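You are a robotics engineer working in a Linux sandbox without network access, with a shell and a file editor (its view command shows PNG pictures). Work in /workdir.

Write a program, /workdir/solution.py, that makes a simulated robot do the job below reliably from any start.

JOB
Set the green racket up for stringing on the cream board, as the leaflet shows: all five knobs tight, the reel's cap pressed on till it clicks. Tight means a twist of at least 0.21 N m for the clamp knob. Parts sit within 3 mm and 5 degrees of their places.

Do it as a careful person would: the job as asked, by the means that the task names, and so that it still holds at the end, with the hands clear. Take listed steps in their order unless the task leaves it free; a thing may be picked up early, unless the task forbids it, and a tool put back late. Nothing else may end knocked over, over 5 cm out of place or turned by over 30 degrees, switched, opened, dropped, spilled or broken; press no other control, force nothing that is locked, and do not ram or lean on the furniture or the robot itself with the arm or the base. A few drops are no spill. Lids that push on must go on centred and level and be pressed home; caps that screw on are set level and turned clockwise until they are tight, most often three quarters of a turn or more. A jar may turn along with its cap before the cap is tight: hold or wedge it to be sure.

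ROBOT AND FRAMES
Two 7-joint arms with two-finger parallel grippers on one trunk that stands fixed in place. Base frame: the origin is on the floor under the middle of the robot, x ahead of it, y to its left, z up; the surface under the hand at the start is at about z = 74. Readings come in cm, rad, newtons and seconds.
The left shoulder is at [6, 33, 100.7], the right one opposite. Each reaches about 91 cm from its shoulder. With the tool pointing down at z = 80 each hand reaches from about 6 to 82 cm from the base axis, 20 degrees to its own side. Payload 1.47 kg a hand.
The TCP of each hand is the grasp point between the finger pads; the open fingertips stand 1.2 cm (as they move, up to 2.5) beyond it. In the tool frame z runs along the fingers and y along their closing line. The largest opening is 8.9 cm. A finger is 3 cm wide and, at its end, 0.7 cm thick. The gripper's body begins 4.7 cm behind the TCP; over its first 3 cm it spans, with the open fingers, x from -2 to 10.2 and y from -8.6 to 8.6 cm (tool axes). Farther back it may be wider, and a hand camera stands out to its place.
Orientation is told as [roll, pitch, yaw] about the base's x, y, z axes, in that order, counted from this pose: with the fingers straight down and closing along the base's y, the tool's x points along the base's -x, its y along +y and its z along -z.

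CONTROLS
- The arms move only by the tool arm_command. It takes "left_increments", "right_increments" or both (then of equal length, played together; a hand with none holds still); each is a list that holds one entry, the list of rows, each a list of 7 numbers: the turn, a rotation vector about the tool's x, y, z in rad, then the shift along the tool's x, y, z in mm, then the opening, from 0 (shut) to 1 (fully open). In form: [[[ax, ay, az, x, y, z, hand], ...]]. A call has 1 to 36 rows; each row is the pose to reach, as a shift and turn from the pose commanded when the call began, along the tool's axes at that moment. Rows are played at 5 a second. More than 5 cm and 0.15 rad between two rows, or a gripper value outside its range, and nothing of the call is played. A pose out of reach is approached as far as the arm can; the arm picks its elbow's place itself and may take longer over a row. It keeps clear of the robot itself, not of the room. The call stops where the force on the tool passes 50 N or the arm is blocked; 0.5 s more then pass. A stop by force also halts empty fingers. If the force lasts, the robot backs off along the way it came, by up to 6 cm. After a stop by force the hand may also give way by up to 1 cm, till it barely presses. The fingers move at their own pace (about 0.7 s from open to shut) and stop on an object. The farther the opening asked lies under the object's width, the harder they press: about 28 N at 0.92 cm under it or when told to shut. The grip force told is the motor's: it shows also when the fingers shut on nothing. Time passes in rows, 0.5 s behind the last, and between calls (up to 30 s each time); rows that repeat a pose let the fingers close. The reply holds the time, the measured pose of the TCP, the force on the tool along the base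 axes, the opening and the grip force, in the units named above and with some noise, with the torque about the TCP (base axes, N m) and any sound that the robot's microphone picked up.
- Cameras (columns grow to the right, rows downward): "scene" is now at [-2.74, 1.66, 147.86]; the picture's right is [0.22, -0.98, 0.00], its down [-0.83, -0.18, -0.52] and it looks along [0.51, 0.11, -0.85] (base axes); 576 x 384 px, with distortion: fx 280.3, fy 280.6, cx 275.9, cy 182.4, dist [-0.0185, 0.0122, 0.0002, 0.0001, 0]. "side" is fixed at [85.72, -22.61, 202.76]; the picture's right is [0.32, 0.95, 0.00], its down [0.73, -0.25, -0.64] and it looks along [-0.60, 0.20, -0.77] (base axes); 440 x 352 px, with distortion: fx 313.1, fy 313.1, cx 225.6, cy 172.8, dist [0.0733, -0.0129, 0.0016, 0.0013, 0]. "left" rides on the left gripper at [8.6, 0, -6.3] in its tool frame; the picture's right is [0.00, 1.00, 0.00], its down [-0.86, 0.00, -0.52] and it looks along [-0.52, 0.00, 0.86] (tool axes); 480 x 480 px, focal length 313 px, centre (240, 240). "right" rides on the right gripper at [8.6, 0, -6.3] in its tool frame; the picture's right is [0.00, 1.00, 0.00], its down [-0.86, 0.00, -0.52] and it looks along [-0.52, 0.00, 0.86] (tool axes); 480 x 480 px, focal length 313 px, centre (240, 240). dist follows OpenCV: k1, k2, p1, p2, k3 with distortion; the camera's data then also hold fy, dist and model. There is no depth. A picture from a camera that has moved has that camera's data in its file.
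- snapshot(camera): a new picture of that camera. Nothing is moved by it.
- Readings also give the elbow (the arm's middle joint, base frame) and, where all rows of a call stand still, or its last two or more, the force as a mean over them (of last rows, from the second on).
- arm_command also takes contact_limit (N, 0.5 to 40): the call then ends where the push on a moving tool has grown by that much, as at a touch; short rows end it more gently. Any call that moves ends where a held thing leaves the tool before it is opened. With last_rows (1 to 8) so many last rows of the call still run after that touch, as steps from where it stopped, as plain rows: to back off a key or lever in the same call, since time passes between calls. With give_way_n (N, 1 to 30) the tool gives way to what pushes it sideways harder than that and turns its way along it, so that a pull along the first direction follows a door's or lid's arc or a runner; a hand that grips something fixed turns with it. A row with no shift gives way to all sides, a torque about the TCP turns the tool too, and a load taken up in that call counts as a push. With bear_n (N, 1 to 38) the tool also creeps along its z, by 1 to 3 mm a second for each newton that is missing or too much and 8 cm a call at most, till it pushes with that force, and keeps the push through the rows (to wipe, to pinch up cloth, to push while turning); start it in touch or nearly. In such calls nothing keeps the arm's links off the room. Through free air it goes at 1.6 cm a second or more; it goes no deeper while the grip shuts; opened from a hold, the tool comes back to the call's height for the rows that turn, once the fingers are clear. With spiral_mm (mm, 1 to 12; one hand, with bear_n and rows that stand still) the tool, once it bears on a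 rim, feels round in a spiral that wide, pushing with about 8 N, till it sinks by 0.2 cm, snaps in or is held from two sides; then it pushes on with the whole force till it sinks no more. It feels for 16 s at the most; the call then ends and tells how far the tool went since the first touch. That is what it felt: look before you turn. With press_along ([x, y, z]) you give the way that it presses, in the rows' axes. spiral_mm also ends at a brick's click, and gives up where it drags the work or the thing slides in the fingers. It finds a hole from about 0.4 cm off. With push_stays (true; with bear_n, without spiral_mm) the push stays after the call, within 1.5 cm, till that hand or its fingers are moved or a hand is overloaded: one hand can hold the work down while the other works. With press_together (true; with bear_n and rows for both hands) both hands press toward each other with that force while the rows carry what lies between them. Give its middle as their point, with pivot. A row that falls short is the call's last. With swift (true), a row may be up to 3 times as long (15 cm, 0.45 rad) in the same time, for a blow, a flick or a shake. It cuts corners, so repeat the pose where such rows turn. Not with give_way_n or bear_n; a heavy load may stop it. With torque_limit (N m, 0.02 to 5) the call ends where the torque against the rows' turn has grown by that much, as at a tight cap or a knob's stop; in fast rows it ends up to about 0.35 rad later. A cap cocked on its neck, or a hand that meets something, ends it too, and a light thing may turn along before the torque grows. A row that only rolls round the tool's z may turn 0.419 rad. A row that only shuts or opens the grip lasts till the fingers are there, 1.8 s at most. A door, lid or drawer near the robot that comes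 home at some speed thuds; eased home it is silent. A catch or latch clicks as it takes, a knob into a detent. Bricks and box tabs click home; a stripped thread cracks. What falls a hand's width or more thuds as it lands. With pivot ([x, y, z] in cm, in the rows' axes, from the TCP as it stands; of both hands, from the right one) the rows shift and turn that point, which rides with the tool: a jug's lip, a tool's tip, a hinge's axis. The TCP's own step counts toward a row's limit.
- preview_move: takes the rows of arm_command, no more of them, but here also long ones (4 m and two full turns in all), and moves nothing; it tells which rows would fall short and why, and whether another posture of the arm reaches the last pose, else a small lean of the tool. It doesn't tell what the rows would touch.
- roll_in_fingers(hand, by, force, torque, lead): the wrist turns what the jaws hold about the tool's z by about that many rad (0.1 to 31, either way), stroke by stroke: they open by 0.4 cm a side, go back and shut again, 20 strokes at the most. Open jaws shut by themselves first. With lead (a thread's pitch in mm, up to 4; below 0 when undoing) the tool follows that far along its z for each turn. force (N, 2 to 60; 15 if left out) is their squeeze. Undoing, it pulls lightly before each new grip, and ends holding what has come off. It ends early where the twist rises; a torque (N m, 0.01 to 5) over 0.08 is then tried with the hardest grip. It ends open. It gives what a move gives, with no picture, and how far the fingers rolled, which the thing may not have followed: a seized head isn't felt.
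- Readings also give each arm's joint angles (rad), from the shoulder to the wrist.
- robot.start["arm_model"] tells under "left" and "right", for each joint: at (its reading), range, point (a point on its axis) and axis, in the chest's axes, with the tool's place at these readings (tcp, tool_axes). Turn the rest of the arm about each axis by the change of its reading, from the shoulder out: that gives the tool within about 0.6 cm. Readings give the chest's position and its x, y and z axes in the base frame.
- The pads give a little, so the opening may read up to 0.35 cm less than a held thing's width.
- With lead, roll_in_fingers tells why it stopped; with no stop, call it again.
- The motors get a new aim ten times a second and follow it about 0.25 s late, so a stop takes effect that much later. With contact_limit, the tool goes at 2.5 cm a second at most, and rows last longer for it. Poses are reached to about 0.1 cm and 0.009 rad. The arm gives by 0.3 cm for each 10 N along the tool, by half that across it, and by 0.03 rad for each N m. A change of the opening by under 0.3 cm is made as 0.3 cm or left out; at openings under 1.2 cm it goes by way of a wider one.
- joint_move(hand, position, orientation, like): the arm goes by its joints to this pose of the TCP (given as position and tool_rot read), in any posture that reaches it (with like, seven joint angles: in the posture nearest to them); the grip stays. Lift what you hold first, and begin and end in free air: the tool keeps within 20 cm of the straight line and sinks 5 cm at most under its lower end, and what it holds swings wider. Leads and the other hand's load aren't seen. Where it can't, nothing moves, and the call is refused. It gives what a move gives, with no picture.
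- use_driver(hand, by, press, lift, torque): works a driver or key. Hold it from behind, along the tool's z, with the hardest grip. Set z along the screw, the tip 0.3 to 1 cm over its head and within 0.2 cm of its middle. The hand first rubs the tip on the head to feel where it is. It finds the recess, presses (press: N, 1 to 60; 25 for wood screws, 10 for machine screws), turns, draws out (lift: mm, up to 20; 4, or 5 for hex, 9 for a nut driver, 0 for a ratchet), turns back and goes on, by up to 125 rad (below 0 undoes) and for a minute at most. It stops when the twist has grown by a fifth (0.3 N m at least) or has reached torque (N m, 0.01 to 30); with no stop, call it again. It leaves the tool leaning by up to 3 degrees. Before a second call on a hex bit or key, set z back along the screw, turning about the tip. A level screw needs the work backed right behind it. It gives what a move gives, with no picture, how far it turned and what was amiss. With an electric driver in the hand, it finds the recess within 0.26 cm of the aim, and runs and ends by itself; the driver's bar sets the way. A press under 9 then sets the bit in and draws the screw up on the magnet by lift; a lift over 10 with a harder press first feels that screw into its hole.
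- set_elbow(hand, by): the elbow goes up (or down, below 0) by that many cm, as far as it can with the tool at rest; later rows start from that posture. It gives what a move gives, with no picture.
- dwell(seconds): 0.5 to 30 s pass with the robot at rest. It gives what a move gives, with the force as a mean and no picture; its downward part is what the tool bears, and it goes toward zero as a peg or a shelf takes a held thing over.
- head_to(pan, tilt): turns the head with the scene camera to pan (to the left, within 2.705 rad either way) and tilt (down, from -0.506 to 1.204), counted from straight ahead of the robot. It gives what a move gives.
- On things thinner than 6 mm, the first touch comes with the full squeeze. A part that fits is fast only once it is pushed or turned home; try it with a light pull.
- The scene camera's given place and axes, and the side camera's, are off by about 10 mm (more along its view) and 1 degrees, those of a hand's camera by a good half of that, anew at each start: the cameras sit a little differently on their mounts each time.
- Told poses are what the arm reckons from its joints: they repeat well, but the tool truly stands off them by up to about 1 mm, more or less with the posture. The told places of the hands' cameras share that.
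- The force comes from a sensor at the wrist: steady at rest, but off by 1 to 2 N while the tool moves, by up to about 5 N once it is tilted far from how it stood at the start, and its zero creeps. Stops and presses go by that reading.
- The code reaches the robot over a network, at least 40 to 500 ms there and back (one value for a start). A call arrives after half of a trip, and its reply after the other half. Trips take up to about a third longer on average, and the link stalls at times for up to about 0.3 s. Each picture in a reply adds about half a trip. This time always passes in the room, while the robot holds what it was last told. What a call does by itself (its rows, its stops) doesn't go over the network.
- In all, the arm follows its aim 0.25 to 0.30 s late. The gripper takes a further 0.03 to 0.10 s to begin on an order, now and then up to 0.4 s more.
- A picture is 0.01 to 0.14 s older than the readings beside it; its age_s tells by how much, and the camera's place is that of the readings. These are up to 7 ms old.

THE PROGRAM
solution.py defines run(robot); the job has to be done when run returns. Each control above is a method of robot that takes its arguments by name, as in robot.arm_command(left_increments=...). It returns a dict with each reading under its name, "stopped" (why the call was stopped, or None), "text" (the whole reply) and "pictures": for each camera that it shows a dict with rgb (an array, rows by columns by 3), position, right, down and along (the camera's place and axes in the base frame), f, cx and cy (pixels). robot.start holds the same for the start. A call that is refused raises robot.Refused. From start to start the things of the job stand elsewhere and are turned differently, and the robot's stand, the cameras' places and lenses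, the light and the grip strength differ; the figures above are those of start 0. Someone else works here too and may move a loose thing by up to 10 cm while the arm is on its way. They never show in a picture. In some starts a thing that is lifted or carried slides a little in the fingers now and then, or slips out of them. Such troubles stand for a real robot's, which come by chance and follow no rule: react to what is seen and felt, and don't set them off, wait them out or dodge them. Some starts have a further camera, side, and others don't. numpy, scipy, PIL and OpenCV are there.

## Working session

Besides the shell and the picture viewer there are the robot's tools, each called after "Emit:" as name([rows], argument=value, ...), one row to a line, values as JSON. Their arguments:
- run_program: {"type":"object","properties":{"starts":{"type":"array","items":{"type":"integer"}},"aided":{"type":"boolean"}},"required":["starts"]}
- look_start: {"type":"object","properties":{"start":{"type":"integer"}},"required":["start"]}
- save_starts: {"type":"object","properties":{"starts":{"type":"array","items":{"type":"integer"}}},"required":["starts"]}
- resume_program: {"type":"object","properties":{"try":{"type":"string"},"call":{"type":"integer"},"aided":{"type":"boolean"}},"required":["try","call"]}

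Start 0 reads:
clock: 0.0
left_position: [40.74, 21.99, 103.16]
left_tool_rot: [0.0, -0.002, 0.001]
left_ft_force: [0.0, 0.0, 0.0]
left_torque: [0.0, 0.0, 0.0]
left_grip_width: 8.88
left_grip_force: 0.1
left_joint angles: [1.436, -0.677, -0.857, 2.208, -0.499, 1.435, -2.365]
left_elbow: [7.81, 49.1, 125.69]
right_position: [37.75, -10.48, 108.39]
right_tool_rot: [0.0, 0.0, 0.0]
right_ft_force: [0.0, 0.0, 0.0]
right_torque: [0.0, 0.0, 0.0]
right_grip_width: 8.88
right_grip_force: 0.1
right_joint angles: [0.824, -0.307, -0.173, 2.014, -0.052, 1.431, -2.475]
right_elbow: [4.02, -36.5, 130.21]
chest position: [0.02, -0.01, 100.69]
chest axes: [[1.0, 0.0004, 0.0], [-0.0004, 1.0, 0.0], [0.0, 0.0, 1.0]]
head pan, tilt: [0.218, 1.019]
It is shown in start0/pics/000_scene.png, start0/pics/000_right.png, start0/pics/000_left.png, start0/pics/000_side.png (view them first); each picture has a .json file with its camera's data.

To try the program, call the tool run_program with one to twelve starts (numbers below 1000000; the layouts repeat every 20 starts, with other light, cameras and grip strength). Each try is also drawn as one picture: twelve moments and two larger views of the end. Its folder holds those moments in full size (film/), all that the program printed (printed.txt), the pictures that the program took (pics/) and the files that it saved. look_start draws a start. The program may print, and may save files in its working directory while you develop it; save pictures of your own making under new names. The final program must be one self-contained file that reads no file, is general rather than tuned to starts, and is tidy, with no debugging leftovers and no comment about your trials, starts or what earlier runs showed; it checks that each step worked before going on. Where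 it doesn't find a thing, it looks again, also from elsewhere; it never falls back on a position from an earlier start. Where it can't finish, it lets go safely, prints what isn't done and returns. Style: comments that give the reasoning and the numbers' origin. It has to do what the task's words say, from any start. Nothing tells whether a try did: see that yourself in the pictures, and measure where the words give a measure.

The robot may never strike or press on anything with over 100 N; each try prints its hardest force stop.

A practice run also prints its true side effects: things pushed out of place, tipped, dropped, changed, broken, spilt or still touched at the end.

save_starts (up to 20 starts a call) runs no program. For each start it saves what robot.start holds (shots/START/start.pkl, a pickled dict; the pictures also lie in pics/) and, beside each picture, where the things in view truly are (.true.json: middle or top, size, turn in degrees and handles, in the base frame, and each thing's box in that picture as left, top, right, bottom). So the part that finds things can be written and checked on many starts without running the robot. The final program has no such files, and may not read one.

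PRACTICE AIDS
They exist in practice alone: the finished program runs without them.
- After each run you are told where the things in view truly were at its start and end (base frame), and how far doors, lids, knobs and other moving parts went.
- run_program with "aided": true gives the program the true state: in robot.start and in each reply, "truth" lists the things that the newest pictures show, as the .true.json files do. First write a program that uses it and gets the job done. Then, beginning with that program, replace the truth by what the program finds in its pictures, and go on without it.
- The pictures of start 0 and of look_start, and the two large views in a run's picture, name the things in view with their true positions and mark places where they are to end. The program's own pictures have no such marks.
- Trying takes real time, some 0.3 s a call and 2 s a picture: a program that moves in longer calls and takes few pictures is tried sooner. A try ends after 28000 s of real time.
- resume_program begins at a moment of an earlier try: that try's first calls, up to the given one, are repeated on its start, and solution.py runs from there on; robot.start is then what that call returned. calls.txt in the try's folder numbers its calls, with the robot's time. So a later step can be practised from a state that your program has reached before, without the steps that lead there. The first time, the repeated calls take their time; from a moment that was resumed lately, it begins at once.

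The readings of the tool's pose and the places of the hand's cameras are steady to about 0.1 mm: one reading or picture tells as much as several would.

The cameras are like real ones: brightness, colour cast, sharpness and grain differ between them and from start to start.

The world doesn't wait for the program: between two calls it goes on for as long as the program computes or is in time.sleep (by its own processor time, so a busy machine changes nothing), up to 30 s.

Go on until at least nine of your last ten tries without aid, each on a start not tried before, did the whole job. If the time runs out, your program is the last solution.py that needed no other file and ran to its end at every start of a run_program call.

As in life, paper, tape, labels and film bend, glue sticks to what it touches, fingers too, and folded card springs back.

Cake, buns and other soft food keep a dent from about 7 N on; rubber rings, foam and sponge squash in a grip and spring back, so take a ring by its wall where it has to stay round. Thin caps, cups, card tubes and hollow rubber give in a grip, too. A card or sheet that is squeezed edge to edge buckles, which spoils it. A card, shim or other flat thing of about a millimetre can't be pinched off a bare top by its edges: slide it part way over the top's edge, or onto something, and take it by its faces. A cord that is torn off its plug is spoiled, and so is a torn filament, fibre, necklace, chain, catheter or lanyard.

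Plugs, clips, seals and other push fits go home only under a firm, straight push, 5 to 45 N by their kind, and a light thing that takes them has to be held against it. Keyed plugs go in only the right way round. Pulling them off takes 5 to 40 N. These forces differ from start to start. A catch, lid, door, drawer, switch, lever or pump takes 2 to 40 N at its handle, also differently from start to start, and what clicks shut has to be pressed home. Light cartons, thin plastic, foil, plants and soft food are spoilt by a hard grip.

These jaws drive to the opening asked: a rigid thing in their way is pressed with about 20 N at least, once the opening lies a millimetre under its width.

```bash
cd /workdir; ls -laR . | head -50; cat start0/pics/*.json
```

```text
.:
total 16
drwxr-xr-x  4 agent agent 4096 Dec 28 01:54 .
drwxr-xr-x 22 root  root  4096 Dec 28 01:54 ..
drwxr-xr-x  2 agent agent 4096 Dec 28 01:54 pics
drwxr-xr-x  3 agent agent 4096 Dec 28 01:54 start0

./pics:
total 8
drwxr-xr-x 2 agent agent 4096 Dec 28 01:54 .
drwxr-xr-x 4 agent agent 4096 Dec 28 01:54 ..

./start0:
total 12
drwxr-xr-x 3 agent agent 4096 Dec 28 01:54 .
drwxr-xr-x 4 agent agent 4096 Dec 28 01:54 ..
drwxr-xr-x 2 agent agent 4096 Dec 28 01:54 pics

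./start0/pics:
total 1260
drwxr-xr-x 2 agent agent   4096 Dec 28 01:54 .
drwxr-xr-x 3 agent agent   4096 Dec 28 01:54 ..
-rw-r--r-- 1 agent agent    193 Jan  1  1970 000_left.json
-rw-r--r-- 1 agent agent 357921 Jan  1  1970 000_left.png
-rw-r--r-- 1 agent agent    193 Jan  1  1970 000_right.json
-rw-r--r-- 1 agent agent 296871 Jan  1  1970 000_right.png
-rw-r--r-- 1 agent agent    270 Jan  1  1970 000_scene.json
-rw-r--r-- 1 agent agent 333952 Jan  1  1970 000_scene.png
-rw-r--r-- 1 agent agent    274 Jan  1  1970 000_side.json
-rw-r--r-- 1 agent agent 268223 Jan  1  1970 000_side.png
{"position": [32.23, 22.0, 109.44], "right": [-0.001, 1.0, -0.0009], "down": [0.8549, 0.0013, 0.5187], "along": [0.5187, -0.0002, -0.8549], "f": 313.4, "cx": 240.0, "cy": 240.0, "age_s": 0.111}{"position": [29.1, -10.48, 114.72], "right": [0.0002, 1.0, -0.0007], "down": [0.8556, 0.0002, 0.5177], "along": [0.5177, -0.0007, -0.8556], "f": 313.4, "cx": 240.0, "cy": 240.0, "age_s": 0.11}{"position": [-2.74, 1.66, 147.86], "right": [0.2173, -0.9761, 0.0], "down": [-0.831, -0.185, -0.5247], "along": [0.5121, 0.114, -0.8513], "f": 280.3, "cx": 275.9, "cy": 182.4, "fy": 280.6, "dist": [-0.0185, 0.0122, 0.0002, 0.0001, 0], "model": "radial", "age_s": 0.118}{"position": [85.72, -22.61, 202.76], "right": [0.3193, 0.9476, 0.0], "down": [0.7318, -0.2466, -0.6353], "along": [-0.6021, 0.2029, -0.7722], "f": 313.1, "cx": 225.6, "cy": 172.8, "fy": 313.1, "dist": [0.0733, -0.0129, 0.0016, 0.0013, 0], "model": "radial", "age_s": 0.109}
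```

View /workdir/start0/pics/000_scene.png

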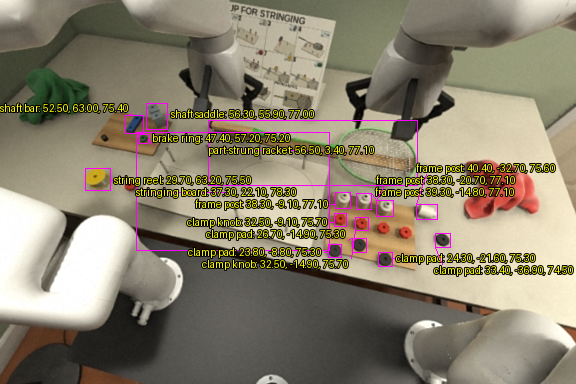

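View /workdir/start0/pics/000_right.png

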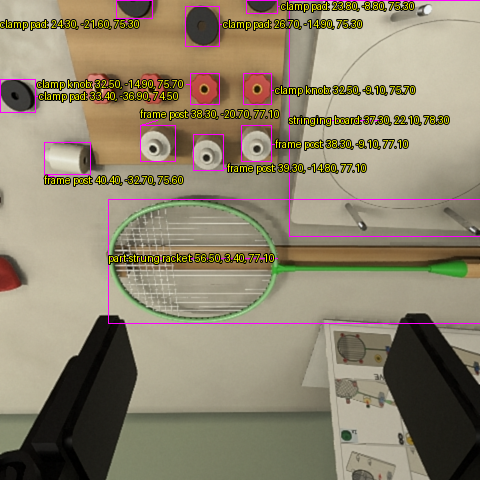

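View /workdir/start0/pics/000_left.png

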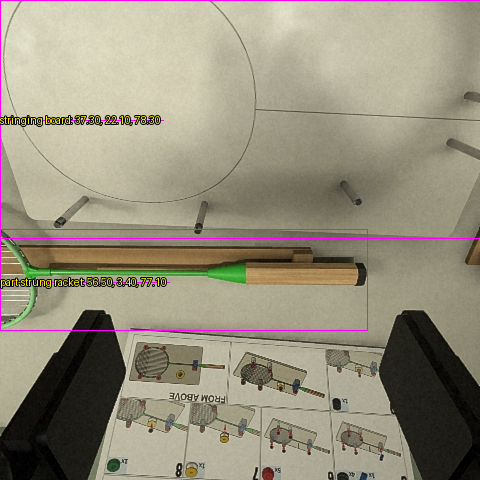

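View /workdir/start0/pics/000_side.png

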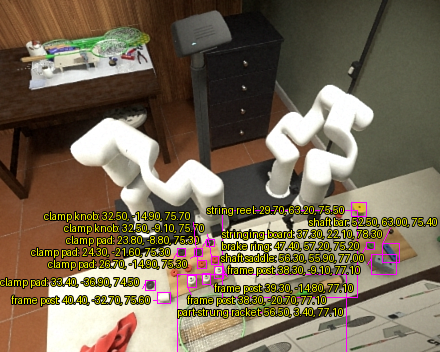

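Emit:
save_starts(starts=[0,1,2,3,4,5,6,7,8,9,10,11,12,13,14,15,16,17,18,19])

```text
shots/0: start.pkl, pics/000_scene.true.json, pics/000_right.true.json, pics/000_left.true.json, pics/000_side.true.json
shots/1: start.pkl, pics/000_scene.true.json, pics/000_right.true.json, pics/000_left.true.json, pics/000_side.true.json
shots/2: start.pkl, pics/000_scene.true.json, pics/000_right.true.json, pics/000_left.true.json, pics/000_side.true.json
shots/3: start.pkl, pics/000_scene.true.json, pics/000_right.true.json, pics/000_left.true.json, pics/000_side.true.json
shots/4: start.pkl, pics/000_scene.true.json, pics/000_right.true.json, pics/000_left.true.json, pics/000_side.true.json
shots/5: start.pkl, pics/000_scene.true.json, pics/000_right.true.json, pics/000_left.true.json, pics/000_side.true.json
shots/6: start.pkl, pics/000_scene.true.json, pics/000_right.true.json, pics/000_left.true.json, pics/000_side.true.json
shots/7: start.pkl, pics/000_scene.true.json, pics/000_right.true.json, pics/000_left.true.json, pics/000_side.true.json
shots/8: start.pkl, pics/000_scene.true.json, pics/000_right.true.json, pics/000_left.true.json, pics/000_side.true.json
shots/9: start.pkl, pics/000_scene.true.json, pics/000_right.true.json, pics/000_left.true.json, pics/000_side.true.json
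shots/10: start.pkl, pics/000_scene.true.json, pics/000_right.true.json, pics/000_left.true.json, pics/000_side.true.json
shots/11: start.pkl, pics/000_scene.true.json, pics/000_right.true.json, pics/000_left.true.json, pics/000_side.true.json
shots/12: start.pkl, pics/000_scene.true.json, pics/000_right.true.json, pics/000_left.true.json, pics/000_side.true.json
shots/13: start.pkl, pics/000_scene.true.json, pics/000_right.true.json, pics/000_left.true.json, pics/000_side.true.json
shots/14: start.pkl, pics/000_scene.true.json, pics/000_right.true.json, pics/000_left.true.json, pics/000_side.true.json
shots/15: start.pkl, pics/000_scene.true.json, pics/000_right.true.json, pics/000_left.true.json, pics/000_side.true.json
shots/16: start.pkl, pics/000_scene.true.json, pics/000_right.true.json, pics/000_left.true.json, pics/000_side.true.json
shots/17: start.pkl, pics/000_scene.true.json, pics/000_right.true.json, pics/000_left.true.json, pics/000_side.true.json
shots/18: start.pkl, pics/000_scene.true.json, pics/000_right.true.json, pics/000_left.true.json, pics/000_side.true.json
shots/19: start.pkl, pics/000_scene.true.json, pics/000_right.true.json, pics/000_left.true.json, pics/000_side.true.json
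```

```bash
cd /workdir; nproc; free -g; python3 -c "import sys, numpy, scipy, cv2, PIL; print(sys.version, numpy.__version__, scipy.__version__, cv2.__version__, PIL.__version__)"; pip list 2>/dev/null
```

```text
2
               total        used        free      shared  buff/cache   available
Mem:               3           0           3           0           0           3
Swap:              0           0           0
3.13.15 (main, Aug  5 2026, 12:25:43) [GCC 15.3.0] 2.3.5 1.16.1 4.12.0 12.3.0
```

```bash
cd /workdir; ls shots/0 shots/0/pics; cat shots/0/pics/000_scene.true.json; echo; python3 -c "
import pickle
s=pickle.load(open('shots/0/start.pkl','rb'))
for k,v in s.items():
    if k=='pictures':
        for c,p in v.items(): print(c,{a:(b.shape if hasattr(b,'shape') else b) for a,b in p.items()})
    else: print(k,repr(v))
"
```

```text
shots/0:
pics
start.pkl

shots/0/pics:
000_left.json
000_left.png
000_left.true.json
000_right.json
000_right.png
000_right.true.json
000_scene.json
000_scene.png
000_scene.true.json
000_side.json
000_side.png
000_side.true.json
{"time_s": 0.0, "things": [{"name": "stringing board", "centre": [37.3, 22.1, 78.3], "size": [51.0, 27.0, 8.6], "yaw": -93.0, "tilt": 0, "foot_top_z": [74.0, 82.6], "box": [136, 132, 329, 250]}, {"name": "part-strung racket", "centre": [56.5, 3.4, 77.1], "size": [66.8, 21.7, 2.4], "yaw": -90.0, "tilt": 0, "foot_top_z": [75.9, 78.3], "box": [208, 120, 417, 185]}, {"name": "frame post", "centre": [38.3, -9.1, 77.1], "size": [3.4, 3.4, 4.6], "yaw": -90.0, "tilt": 0, "foot_top_z": [74.8, 79.4], "box": [335, 192, 350, 208]}, {"name": "clamp pad", "centre": [23.8, -8.8, 75.3], "size": [3.4, 3.4, 1.0], "yaw": -117.0, "tilt": 0, "foot_top_z": [74.8, 75.8], "box": [328, 244, 341, 257]}, {"name": "frame post", "centre":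 [39.3, -14.8, 77.1], "size": [3.4, 3.4, 4.6], "yaw": 134.0, "tilt": 0, "foot_top_z": [74.8, 79.4], "box": [356, 193, 371, 209]}, {"name": "clamp pad", "centre": [26.7, -14.9, 75.3], "size": [3.4, 3.4, 1.0], "yaw": -90.0, "tilt": 0, "foot_top_z": [74.8, 75.8], "box": [352, 238, 366, 252]}, {"name": "frame post", "centre": [38.3, -20.7, 77.1], "size": [3.4, 3.4, 4.6], "yaw": -90.0, "tilt": 0, "foot_top_z": [74.8, 79.4], "box": [376, 200, 393, 216]}, {"name": "clamp pad", "centre": [24.3, -21.6, 75.3], "size": [3.4, 3.4, 1.0], "yaw": 81.0, "tilt": 0, "foot_top_z": [74.8, 75.8], "box": [378, 252, 392, 266]}, {"name": "frame post", "centre": [40.4, -32.7, 75.6], "size": [3.4, 3.4, 4.6], "yaw": 171.0, "tilt": 90, "foot_top_z": [73.3, 77.8], "box": [416, 204, 437, 219]}, {"name": "clamp pad", "centre": [33.4, -36.9, 74.5], "size": [3.4, 3.4, 1.0], "yaw": -144.0, "tilt": 0, "foot_top_z": [74.0, 75.0], "box": [435, 233, 450, 247]}, {"name": "shaft saddle", "centre": [56.3, 55.9, 77.0], "size": [3.4, 7.2, 4.4], "yaw": -47.0, "tilt": 0, "foot_top_z": [74.8, 79.2], "box": [146, 103, 167, 129]}, {"name": "shaft bar", "centre": [52.5, 63.0, 75.4], "size": [2.6, 7.2, 1.2], "yaw": -90.0, "tilt": 0, "foot_top_z": [74.8, 76.0], "box": [125, 115, 143, 133]}, {"name": "string reel", "centre": [29.7, 63.2, 75.5], "size": [5.8, 5.8, 3.0], "yaw": 18.0, "tilt": 0, "foot_top_z": [74.0, 77.0], "box": [85, 168, 110, 190]}, {"name": "brake ring", "centre": [47.4, 57.2, 75.2], "size": [2.8, 2.8, 0.9], "yaw": -101.0, "tilt": 0, "foot_top_z": [74.8, 75.7], "box": [139, 134, 148, 143]}, {"name": "clamp knob", "centre": [32.5, -9.1, 75.7], "size": [3.2, 3.2, 1.9], "yaw": 90.0, "tilt": 0, "foot_top_z": [74.8, 76.7], "box": [334, 213, 346, 226]}, {"name": "clamp knob", "centre": [32.5, -14.9, 75.7], "size":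 [3.2, 3.2, 1.9], "yaw": 90.0, "tilt": 0, "foot_top_z": [74.8, 76.7], "box": [355, 217, 368, 230]}]}
stopped None
text 'clock: 0.0\nleft_position: [40.74, 21.99, 103.16]\nleft_tool_rot: [0.0, -0.002, 0.001]\nleft_ft_force: [0.0, 0.0, 0.0]\nleft_torque: [0.0, 0.0, 0.0]\nleft_grip_width: 8.88\nleft_grip_force: 0.1\nleft_joint angles: [1.436, -0.677, -0.857, 2.208, -0.499, 1.435, -2.365]\nleft_elbow: [7.81, 49.1, 125.69]\nright_position: [37.75, -10.48, 108.39]\nright_tool_rot: [0.0, 0.0, 0.0]\nright_ft_force: [0.0, 0.0, 0.0]\nright_torque: [0.0, 0.0, 0.0]\nright_grip_width: 8.88\nright_grip_force: 0.1\nright_joint angles: [0.824, -0.307, -0.173, 2.014, -0.052, 1.431, -2.475]\nright_elbow: [4.02, -36.5, 130.21]\nchest position: [0.02, -0.01, 100.69]\nchest axes: [[1.0, 0.0004, 0.0], [-0.0004, 1.0, 0.0], [0.0, 0.0, 1.0]]\nhead pan, tilt: [0.218, 1.019]'
clock 0.0
left_position [40.74, 21.99, 103.16]
left_tool_rot [0.0, -0.002, 0.001]
left_ft_force [0.0, 0.0, 0.0]
left_torque [0.0, 0.0, 0.0]
left_grip_width 8.88
left_grip_force 0.1
left_joint angles [1.436, -0.677, -0.857, 2.208, -0.499, 1.435, -2.365]
left_elbow [7.81, 49.1, 125.69]
right_position [37.75, -10.48, 108.39]
right_tool_rot [0.0, 0.0, 0.0]
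right_ft_force [0.0, 0.0, 0.0]
right_torque [0.0, 0.0, 0.0]
right_grip_width 8.88
right_grip_force 0.1
right_joint angles [0.824, -0.307, -0.173, 2.014, -0.052, 1.431, -2.475]
right_elbow [4.02, -36.5, 130.21]
chest position [0.02, -0.01, 100.69]
chest axes [[1.0, 0.0004, 0.0], [-0.0004, 1.0, 0.0], [0.0, 0.0, 1.0]]
head pan, tilt [0.218, 1.019]
scene {'position': (3,), 'right': (3,), 'down': (3,), 'along': (3,), 'f': 280.3, 'cx': 275.9, 'cy': 182.4, 'fy': 280.6, 'dist': (5,), 'model': 'radial', 'age_s': 0.118, 'rgb': (384, 576, 3)}
right {'position': (3,), 'right': (3,), 'down': (3,), 'along': (3,), 'f': 313.4, 'cx': 240.0, 'cy': 240.0, 'age_s': 0.11, 'rgb': (480, 480, 3)}
left {'position': (3,), 'right': (3,), 'down': (3,), 'along': (3,), 'f': 313.4, 'cx': 240.0, 'cy': 240.0, 'age_s': 0.111, 'rgb': (480, 480, 3)}
side {'position': (3,), 'right': (3,), 'down': (3,), 'along': (3,), 'f': 313.1, 'cx': 225.6, 'cy': 172.8, 'fy': 313.1, 'dist': (5,), 'model': 'radial', 'age_s': 0.109, 'rgb': (352, 440, 3)}
arm_model {'left': {'at': [1.43606, -0.67684, -0.85765, 2.20837, -0.49899, 1.43449, -2.36457], 'range': [[-3.05433, 3.05433], [-2.02458, 2.05949], [-3.05433, 3.05433], [-0.05236, 3.15905], [-3.05433, 3.05433], [-1.65806, 3.10669], [-3.05433, 3.05433]], 'point': [[6.0, 33.0, 0.0], [6.0, 33.0, 0.0], [3.53, 51.19, 22.84], [7.83, 49.07, 24.99], [35.31, 27.31, 27.12], [35.31, 27.31, 27.12], [40.74, 21.98, 17.43]], 'axis': [[0.0, 0.0, -1.0], [0.9909, 0.1344, 0.0], [0.0842, -0.6207, -0.7795], [0.569, 0.6722, -0.4738], [-0.7074, 0.6938, 0.1348], [0.7003, 0.7139, 0.0004], [-0.0011, 0.0005, 1.0]], 'slides': [False, False, False, False, False, False, False], 'tcp': [40.76, 21.97, 2.45], 'tool_axes': [[-1.0, -0.0013, -0.0011], [-0.0013, 1.0, -0.0005], [0.0011, -0.0005, -1.0]]}, 'right':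 {'at': [0.8238, -0.307, -0.17279, 2.01341, -0.05253, 1.43134, -2.4754], 'range': [[-3.05433, 3.05433], [-2.02458, 2.05949], [-3.05433, 3.05433], [-0.05236, 3.15905], [-3.05433, 3.05433], [-1.65806, 3.10669], [-3.05433, 3.05433]], 'point': [[6.0, -33.0, 0.0], [6.0, -33.0, 0.0], [-0.02, -39.5, 27.93], [4.0, -36.49, 29.49], [31.76, -15.18, 32.39], [31.76, -15.18, 32.39], [37.73, -10.49, 22.69]], 'axis': [[0.0, 0.0, 1.0], [-0.7337, 0.6794, 0.0], [-0.2053, -0.2217, 0.9533], [-0.6114, 0.7896, 0.052], [0.7785, 0.612, -0.1393], [-0.618, 0.7862, -0.0001], [-0.0001, -0.0002, -1.0]], 'slides': [False, False, False, False, False, False, False], 'tcp': [37.73, -10.49, 7.71], 'tool_axes': [[-1.0, 0.0, 0.0001], [0.0, 1.0, -0.0002], [-0.0001, -0.0002, -1.0]]}}
```

```bash
cd /workdir; mkdir -p v; python3 -c "
from PIL import Image
for k in range(0,20,4):
    W=Image.new('RGB',(1152*1,768))
    for i in range(4):
        W.paste(Image.open(f'shots/{k+i}/pics/000_scene.png'),((i%2)*576,(i//2)*384))
    W.save(f'v/sc{k}.png')
"
```

```text
(no output)
```

View /workdir/v/sc0.png

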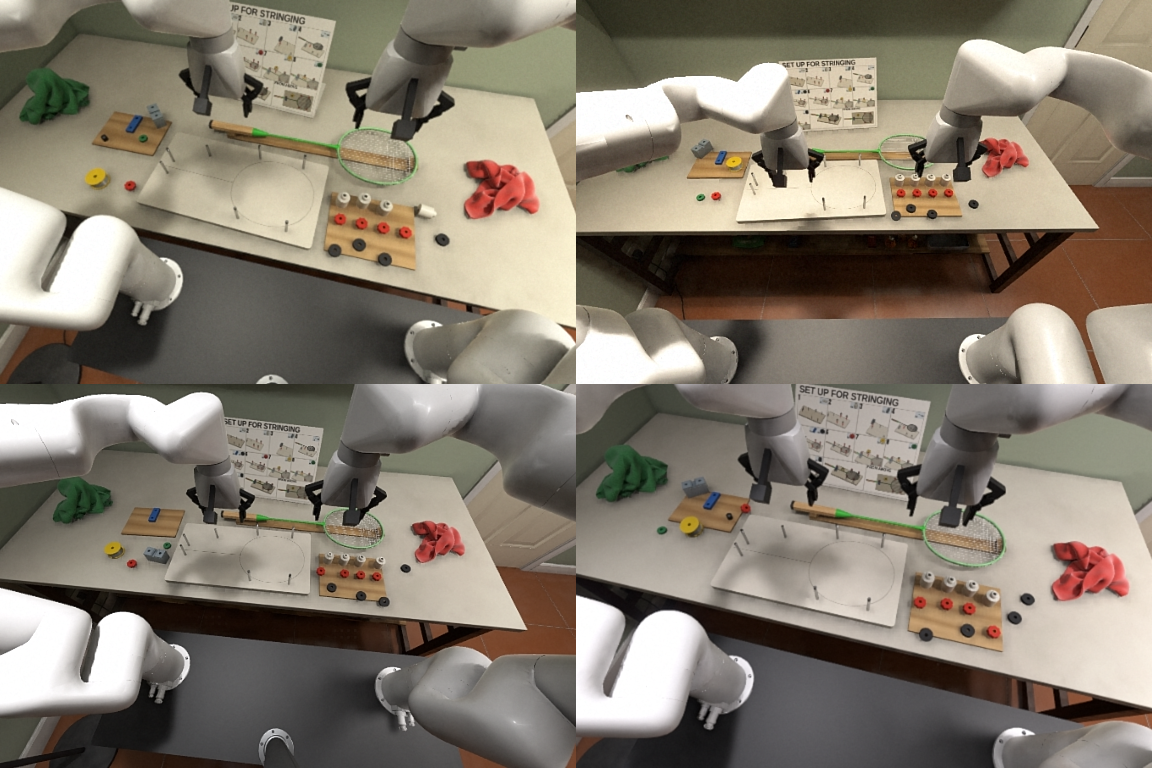

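```bash
cd /workdir; cat > tr.py <<'E'
import json,glob,sys
for s in range(20):
    T={}
    for f in glob.glob(f'shots/{s}/pics/*.true.json'):
        for t in json.load(open(f))['things']:
            T[(t['name'],tuple(t['centre']))]=t
    print('start',s)
    for k in sorted(T):
        t=T[k]; print('   ',t['name'],t['centre'],t['size'],t['yaw'],t['tilt'],{a:b for a,b in t.items() if a not in('name','centre','size','yaw','tilt','box','foot_top_z')} or '')
E
python3 tr.py > tr.txt; wc tr.txt; head -100 tr.txt; cut -c5- tr.txt | sed 's/ \[.*//' | sort | uniq -c
```

```text
  340  3240 19506 tr.txt
start 0
    brake ring [47.4, 57.2, 75.2] [2.8, 2.8, 0.9] -101.0 0 
    clamp knob [32.5, -14.9, 75.7] [3.2, 3.2, 1.9] 90.0 0 
    clamp knob [32.5, -9.1, 75.7] [3.2, 3.2, 1.9] 90.0 0 
    clamp pad [23.8, -8.8, 75.3] [3.4, 3.4, 1.0] -117.0 0 
    clamp pad [24.3, -21.6, 75.3] [3.4, 3.4, 1.0] 81.0 0 
    clamp pad [26.7, -14.9, 75.3] [3.4, 3.4, 1.0] -90.0 0 
    clamp pad [33.4, -36.9, 74.5] [3.4, 3.4, 1.0] -144.0 0 
    frame post [38.3, -20.7, 77.1] [3.4, 3.4, 4.6] -90.0 0 
    frame post [38.3, -9.1, 77.1] [3.4, 3.4, 4.6] -90.0 0 
    frame post [39.3, -14.8, 77.1] [3.4, 3.4, 4.6] 134.0 0 
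    frame post [40.4, -32.7, 75.6] [3.4, 3.4, 4.6] 171.0 90 
    part-strung racket [56.5, 3.4, 77.1] [66.8, 21.7, 2.4] -90.0 0 
    shaft bar [52.5, 63.0, 75.4] [2.6, 7.2, 1.2] -90.0 0 
    shaft saddle [56.3, 55.9, 77.0] [3.4, 7.2, 4.4] -47.0 0 
    string reel [29.7, 63.2, 75.5] [5.8, 5.8, 3.0] 18.0 0 
    stringing board [37.3, 22.1, 78.3] [51.0, 27.0, 8.6] -93.0 0 
start 1
    brake ring [57.3, 54.4, 74.4] [2.8, 2.8, 0.9] -107.0 0 
    clamp knob [57.5, -24.9, 75.7] [3.2, 3.2, 1.9] 90.0 0 
    clamp knob [57.5, -19.1, 75.7] [3.2, 3.2, 1.9] 90.0 0 
    clamp pad [48.4, -16.3, 75.2] [3.4, 3.4, 1.0] 178.0 27 
    clamp pad [48.8, -28.8, 75.3] [3.4, 3.4, 1.0] -38.0 0 
    clamp pad [51.3, -21.9, 75.3] [3.4, 3.4, 1.0] 71.0 0 
    clamp pad [53.6, -45.0, 74.5] [3.4, 3.4, 1.0] 27.0 0 
    frame post [63.3, -36.5, 77.1] [3.4, 3.4, 4.6] -90.0 0 
    frame post [63.3, -30.7, 77.1] [3.4, 3.4, 4.6] -90.0 0 
    frame post [63.3, -24.9, 77.1] [3.4, 3.4, 4.6] -90.0 0 
    frame post [63.3, -19.1, 77.1] [3.4, 3.4, 4.6] -90.0 0 
    part-strung racket [79.1, -3.6, 77.1] [66.8, 21.7, 2.4] -90.0 0 
    shaft bar [77.5, 53.0, 75.4] [2.6, 7.2, 1.2] -90.0 0 
    shaft saddle [81.3, 61.5, 77.0] [3.4, 7.2, 4.4] 66.0 0 
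    string reel [72.7, 45.5, 76.3] [5.8, 5.8, 3.0] -176.0 0 
    stringing board [60.6, 13.1, 78.3] [51.0, 27.0, 8.6] -87.0 0 
start 2
    brake ring [48.8, 48.2, 74.4] [2.8, 2.8, 0.9] -79.0 0 
    clamp knob [42.5, -19.9, 75.7] [3.2, 3.2, 1.9] 90.0 0 
    clamp knob [42.5, -11.3, 75.7] [3.2, 3.2, 1.9] -10.0 0 
    clamp pad [33.2, -33.1, 75.2] [3.4, 3.4, 1.0] 55.0 26 
    clamp pad [34.5, -25.3, 75.3] [3.4, 3.4, 1.0] -180.0 0 
    clamp pad [36.7, -15.2, 75.3] [3.4, 3.4, 1.0] -139.0 0 
    clamp pad [48.3, -43.8, 74.5] [3.4, 3.4, 1.0] 161.0 0 
    frame post [48.2, -33.0, 77.1] [3.4, 3.4, 4.6] -111.0 0 
    frame post [48.3, -25.7, 77.1] [3.4, 3.4, 4.6] -90.0 0 
    frame post [48.3, -19.9, 77.1] [3.4, 3.4, 4.6] -90.0 0 
    frame post [48.3, -14.1, 77.1] [3.4, 3.4, 4.6] -90.0 0 
    part-strung racket [64.9, -3.4, 77.1] [66.8, 21.7, 2.4] -91.0 0 
    shaft bar [63.3, 58.5, 75.4] [2.6, 7.2, 1.2] -88.0 0 
    shaft saddle [42.7, 49.4, 76.2] [3.4, 7.2, 4.4] 172.0 0 
    string reel [43.8, 66.4, 75.5] [5.8, 5.8, 3.0] -74.0 0 
    stringing board [46.5, 18.0, 78.3] [51.0, 27.0, 8.6] -90.0 0 
start 3
    brake ring [43.2, 73.7, 74.4] [2.8, 2.8, 0.9] 40.0 0 
    clamp knob [36.3, -8.0, 75.7] [3.2, 3.2, 1.9] 8.0 0 
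    clamp knob [37.5, -14.9, 75.7] [3.2, 3.2, 1.9] 90.0 0 
    clamp pad [28.2, -10.6, 75.2] [3.4, 3.4, 1.0] 63.0 29 
    clamp pad [31.7, -20.7, 75.3] [3.4, 3.4, 1.0] -90.0 0 
    clamp pad [38.5, -33.0, 74.5] [3.4, 3.4, 1.0] 50.0 0 
    clamp pad [45.0, -36.8, 74.5] [3.4, 3.4, 1.0] 32.0 0 
    frame post [41.5, -26.0, 77.1] [3.4, 3.4, 4.6] 33.0 0 
    frame post [43.3, -20.7, 77.1] [3.4, 3.4, 4.6] -90.0 0 
    frame post [43.3, -14.9, 77.1] [3.4, 3.4, 4.6] -90.0 0 
    frame post [43.3, -9.1, 77.1] [3.4, 3.4, 4.6] -90.0 0 
    part-strung racket [61.0, 2.9, 77.1] [66.8, 21.7, 2.4] -90.0 0 
    shaft bar [58.0, 63.8, 75.4] [2.6, 7.2, 1.2] -90.0 0 
    shaft saddle [61.1, 70.9, 77.0] [3.4, 7.2, 4.4] -142.0 0 
    string reel [45.7, 63.9, 76.0] [5.8, 5.8, 3.0] -59.0 10 
    stringing board [41.5, 23.0, 78.3] [51.0, 27.0, 8.6] -90.0 0 
start 4
    brake ring [36.2, 72.8, 74.4] [2.8, 2.8, 0.9] -117.0 0 
    clamp knob [32.3, -8.5, 75.7] [3.2, 3.2, 1.9] 94.0 0 
    clamp knob [32.7, -14.3, 75.7] [3.2, 3.2, 1.9] 94.0 0 
    clamp pad [25.0, -28.7, 75.3] [3.4, 3.4, 1.0] -42.0 0 
    clamp pad [26.0, -22.2, 75.3] [3.4, 3.4, 1.0] 144.0 0 
    clamp pad [26.5, -8.9, 75.3] [3.4, 3.4, 1.0] -86.0 0 
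    clamp pad [26.9, -14.7, 75.3] [3.4, 3.4, 1.0] -86.0 0 
    frame post [31.4, -31.9, 76.3] [3.4, 3.4, 4.6] -26.0 0 
    frame post [38.0, -8.1, 77.1] [3.4, 3.4, 4.6] -86.0 0 
    frame post [39.3, -25.5, 77.1] [3.4, 3.4, 4.6] -86.0 0 
    frame post [39.6, -31.7, 76.3] [3.4, 3.4, 4.6] -17.0 0 
    part-strung racket [56.0, 2.9, 77.1] [66.8, 21.7, 2.4] -90.0 0 
    shaft bar [52.5, 63.0, 75.4] [2.6, 7.2, 1.2] -90.0 0 
    shaft saddle [28.6, 67.1, 76.2] [3.4, 7.2, 4.4] -47.0 0 
    string reel [32.2, 56.6, 75.5] [5.8, 5.8, 3.0] 15.0 0 
    stringing board [35.3, 23.1, 78.3] [51.0, 27.0, 8.6] -89.0 0 
start 5
    brake ring [42.8, 51.6, 74.4] [2.8, 2.8, 0.9] -27.0 0 
    clamp knob [42.5, -29.9, 75.7] [3.2, 3.2, 1.9] 90.0 0 
    clamp knob [43.3, -20.1, 75.3] [3.2, 3.2, 1.9] -121.0 44 
    clamp pad [35.0, -30.4, 75.3] [3.4, 3.4, 1.0] -116.0 0 
    clamp pad [36.3, -21.5, 75.3] [3.4, 3.4, 1.0] -60.0 0 
    clamp pad [36.6, -44.9, 75.2] [3.4, 3.4, 1.0] -137.0 25 
    clamp pad [45.8, -49.5, 74.5] [3.4, 3.4, 1.0] -169.0 0 
    frame post [48.3, -41.5, 77.1] [3.4, 3.4, 4.6] -90.0 0 
    frame post [48.3, -35.7, 77.1] [3.4, 3.4, 4.6] -90.0 0 
    frame post [48.3, -24.1, 77.1] [3.4, 3.4, 4.6] -90.0 0 
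    frame post [52.8, -30.2, 76.7] [3.4, 3.4, 4.6] -105.0 23 
    part-strung racket [66.0, -12.1, 77.1] [66.8, 21.7, 2.4] -90.0 0 
    shaft bar [62.5, 48.0, 75.4] [2.6, 7.2, 1.2] -90.0 0 
    shaft saddle [56.6, 59.4, 76.9] [3.4, 7.2, 4.4] -60.0 13 
     20 brake ring
     40 clamp knob
     80 clamp pad
     80 frame post
     20 part-strung racket
     20 shaft bar
     20 shaft saddle
     20 string reel
     20 stringing board
      1 t 0
      1 t 1
      1 t 10
      1 t 11
      1 t 12
      1 t 13
      1 t 14
      1 t 15
      1 t 16
      1 t 17
      1 t 18
      1 t 19
      1 t 2
      1 t 3
      1 t 4
      1 t 5
      1 t 6
      1 t 7
      1 t 8
      1 t 9
```

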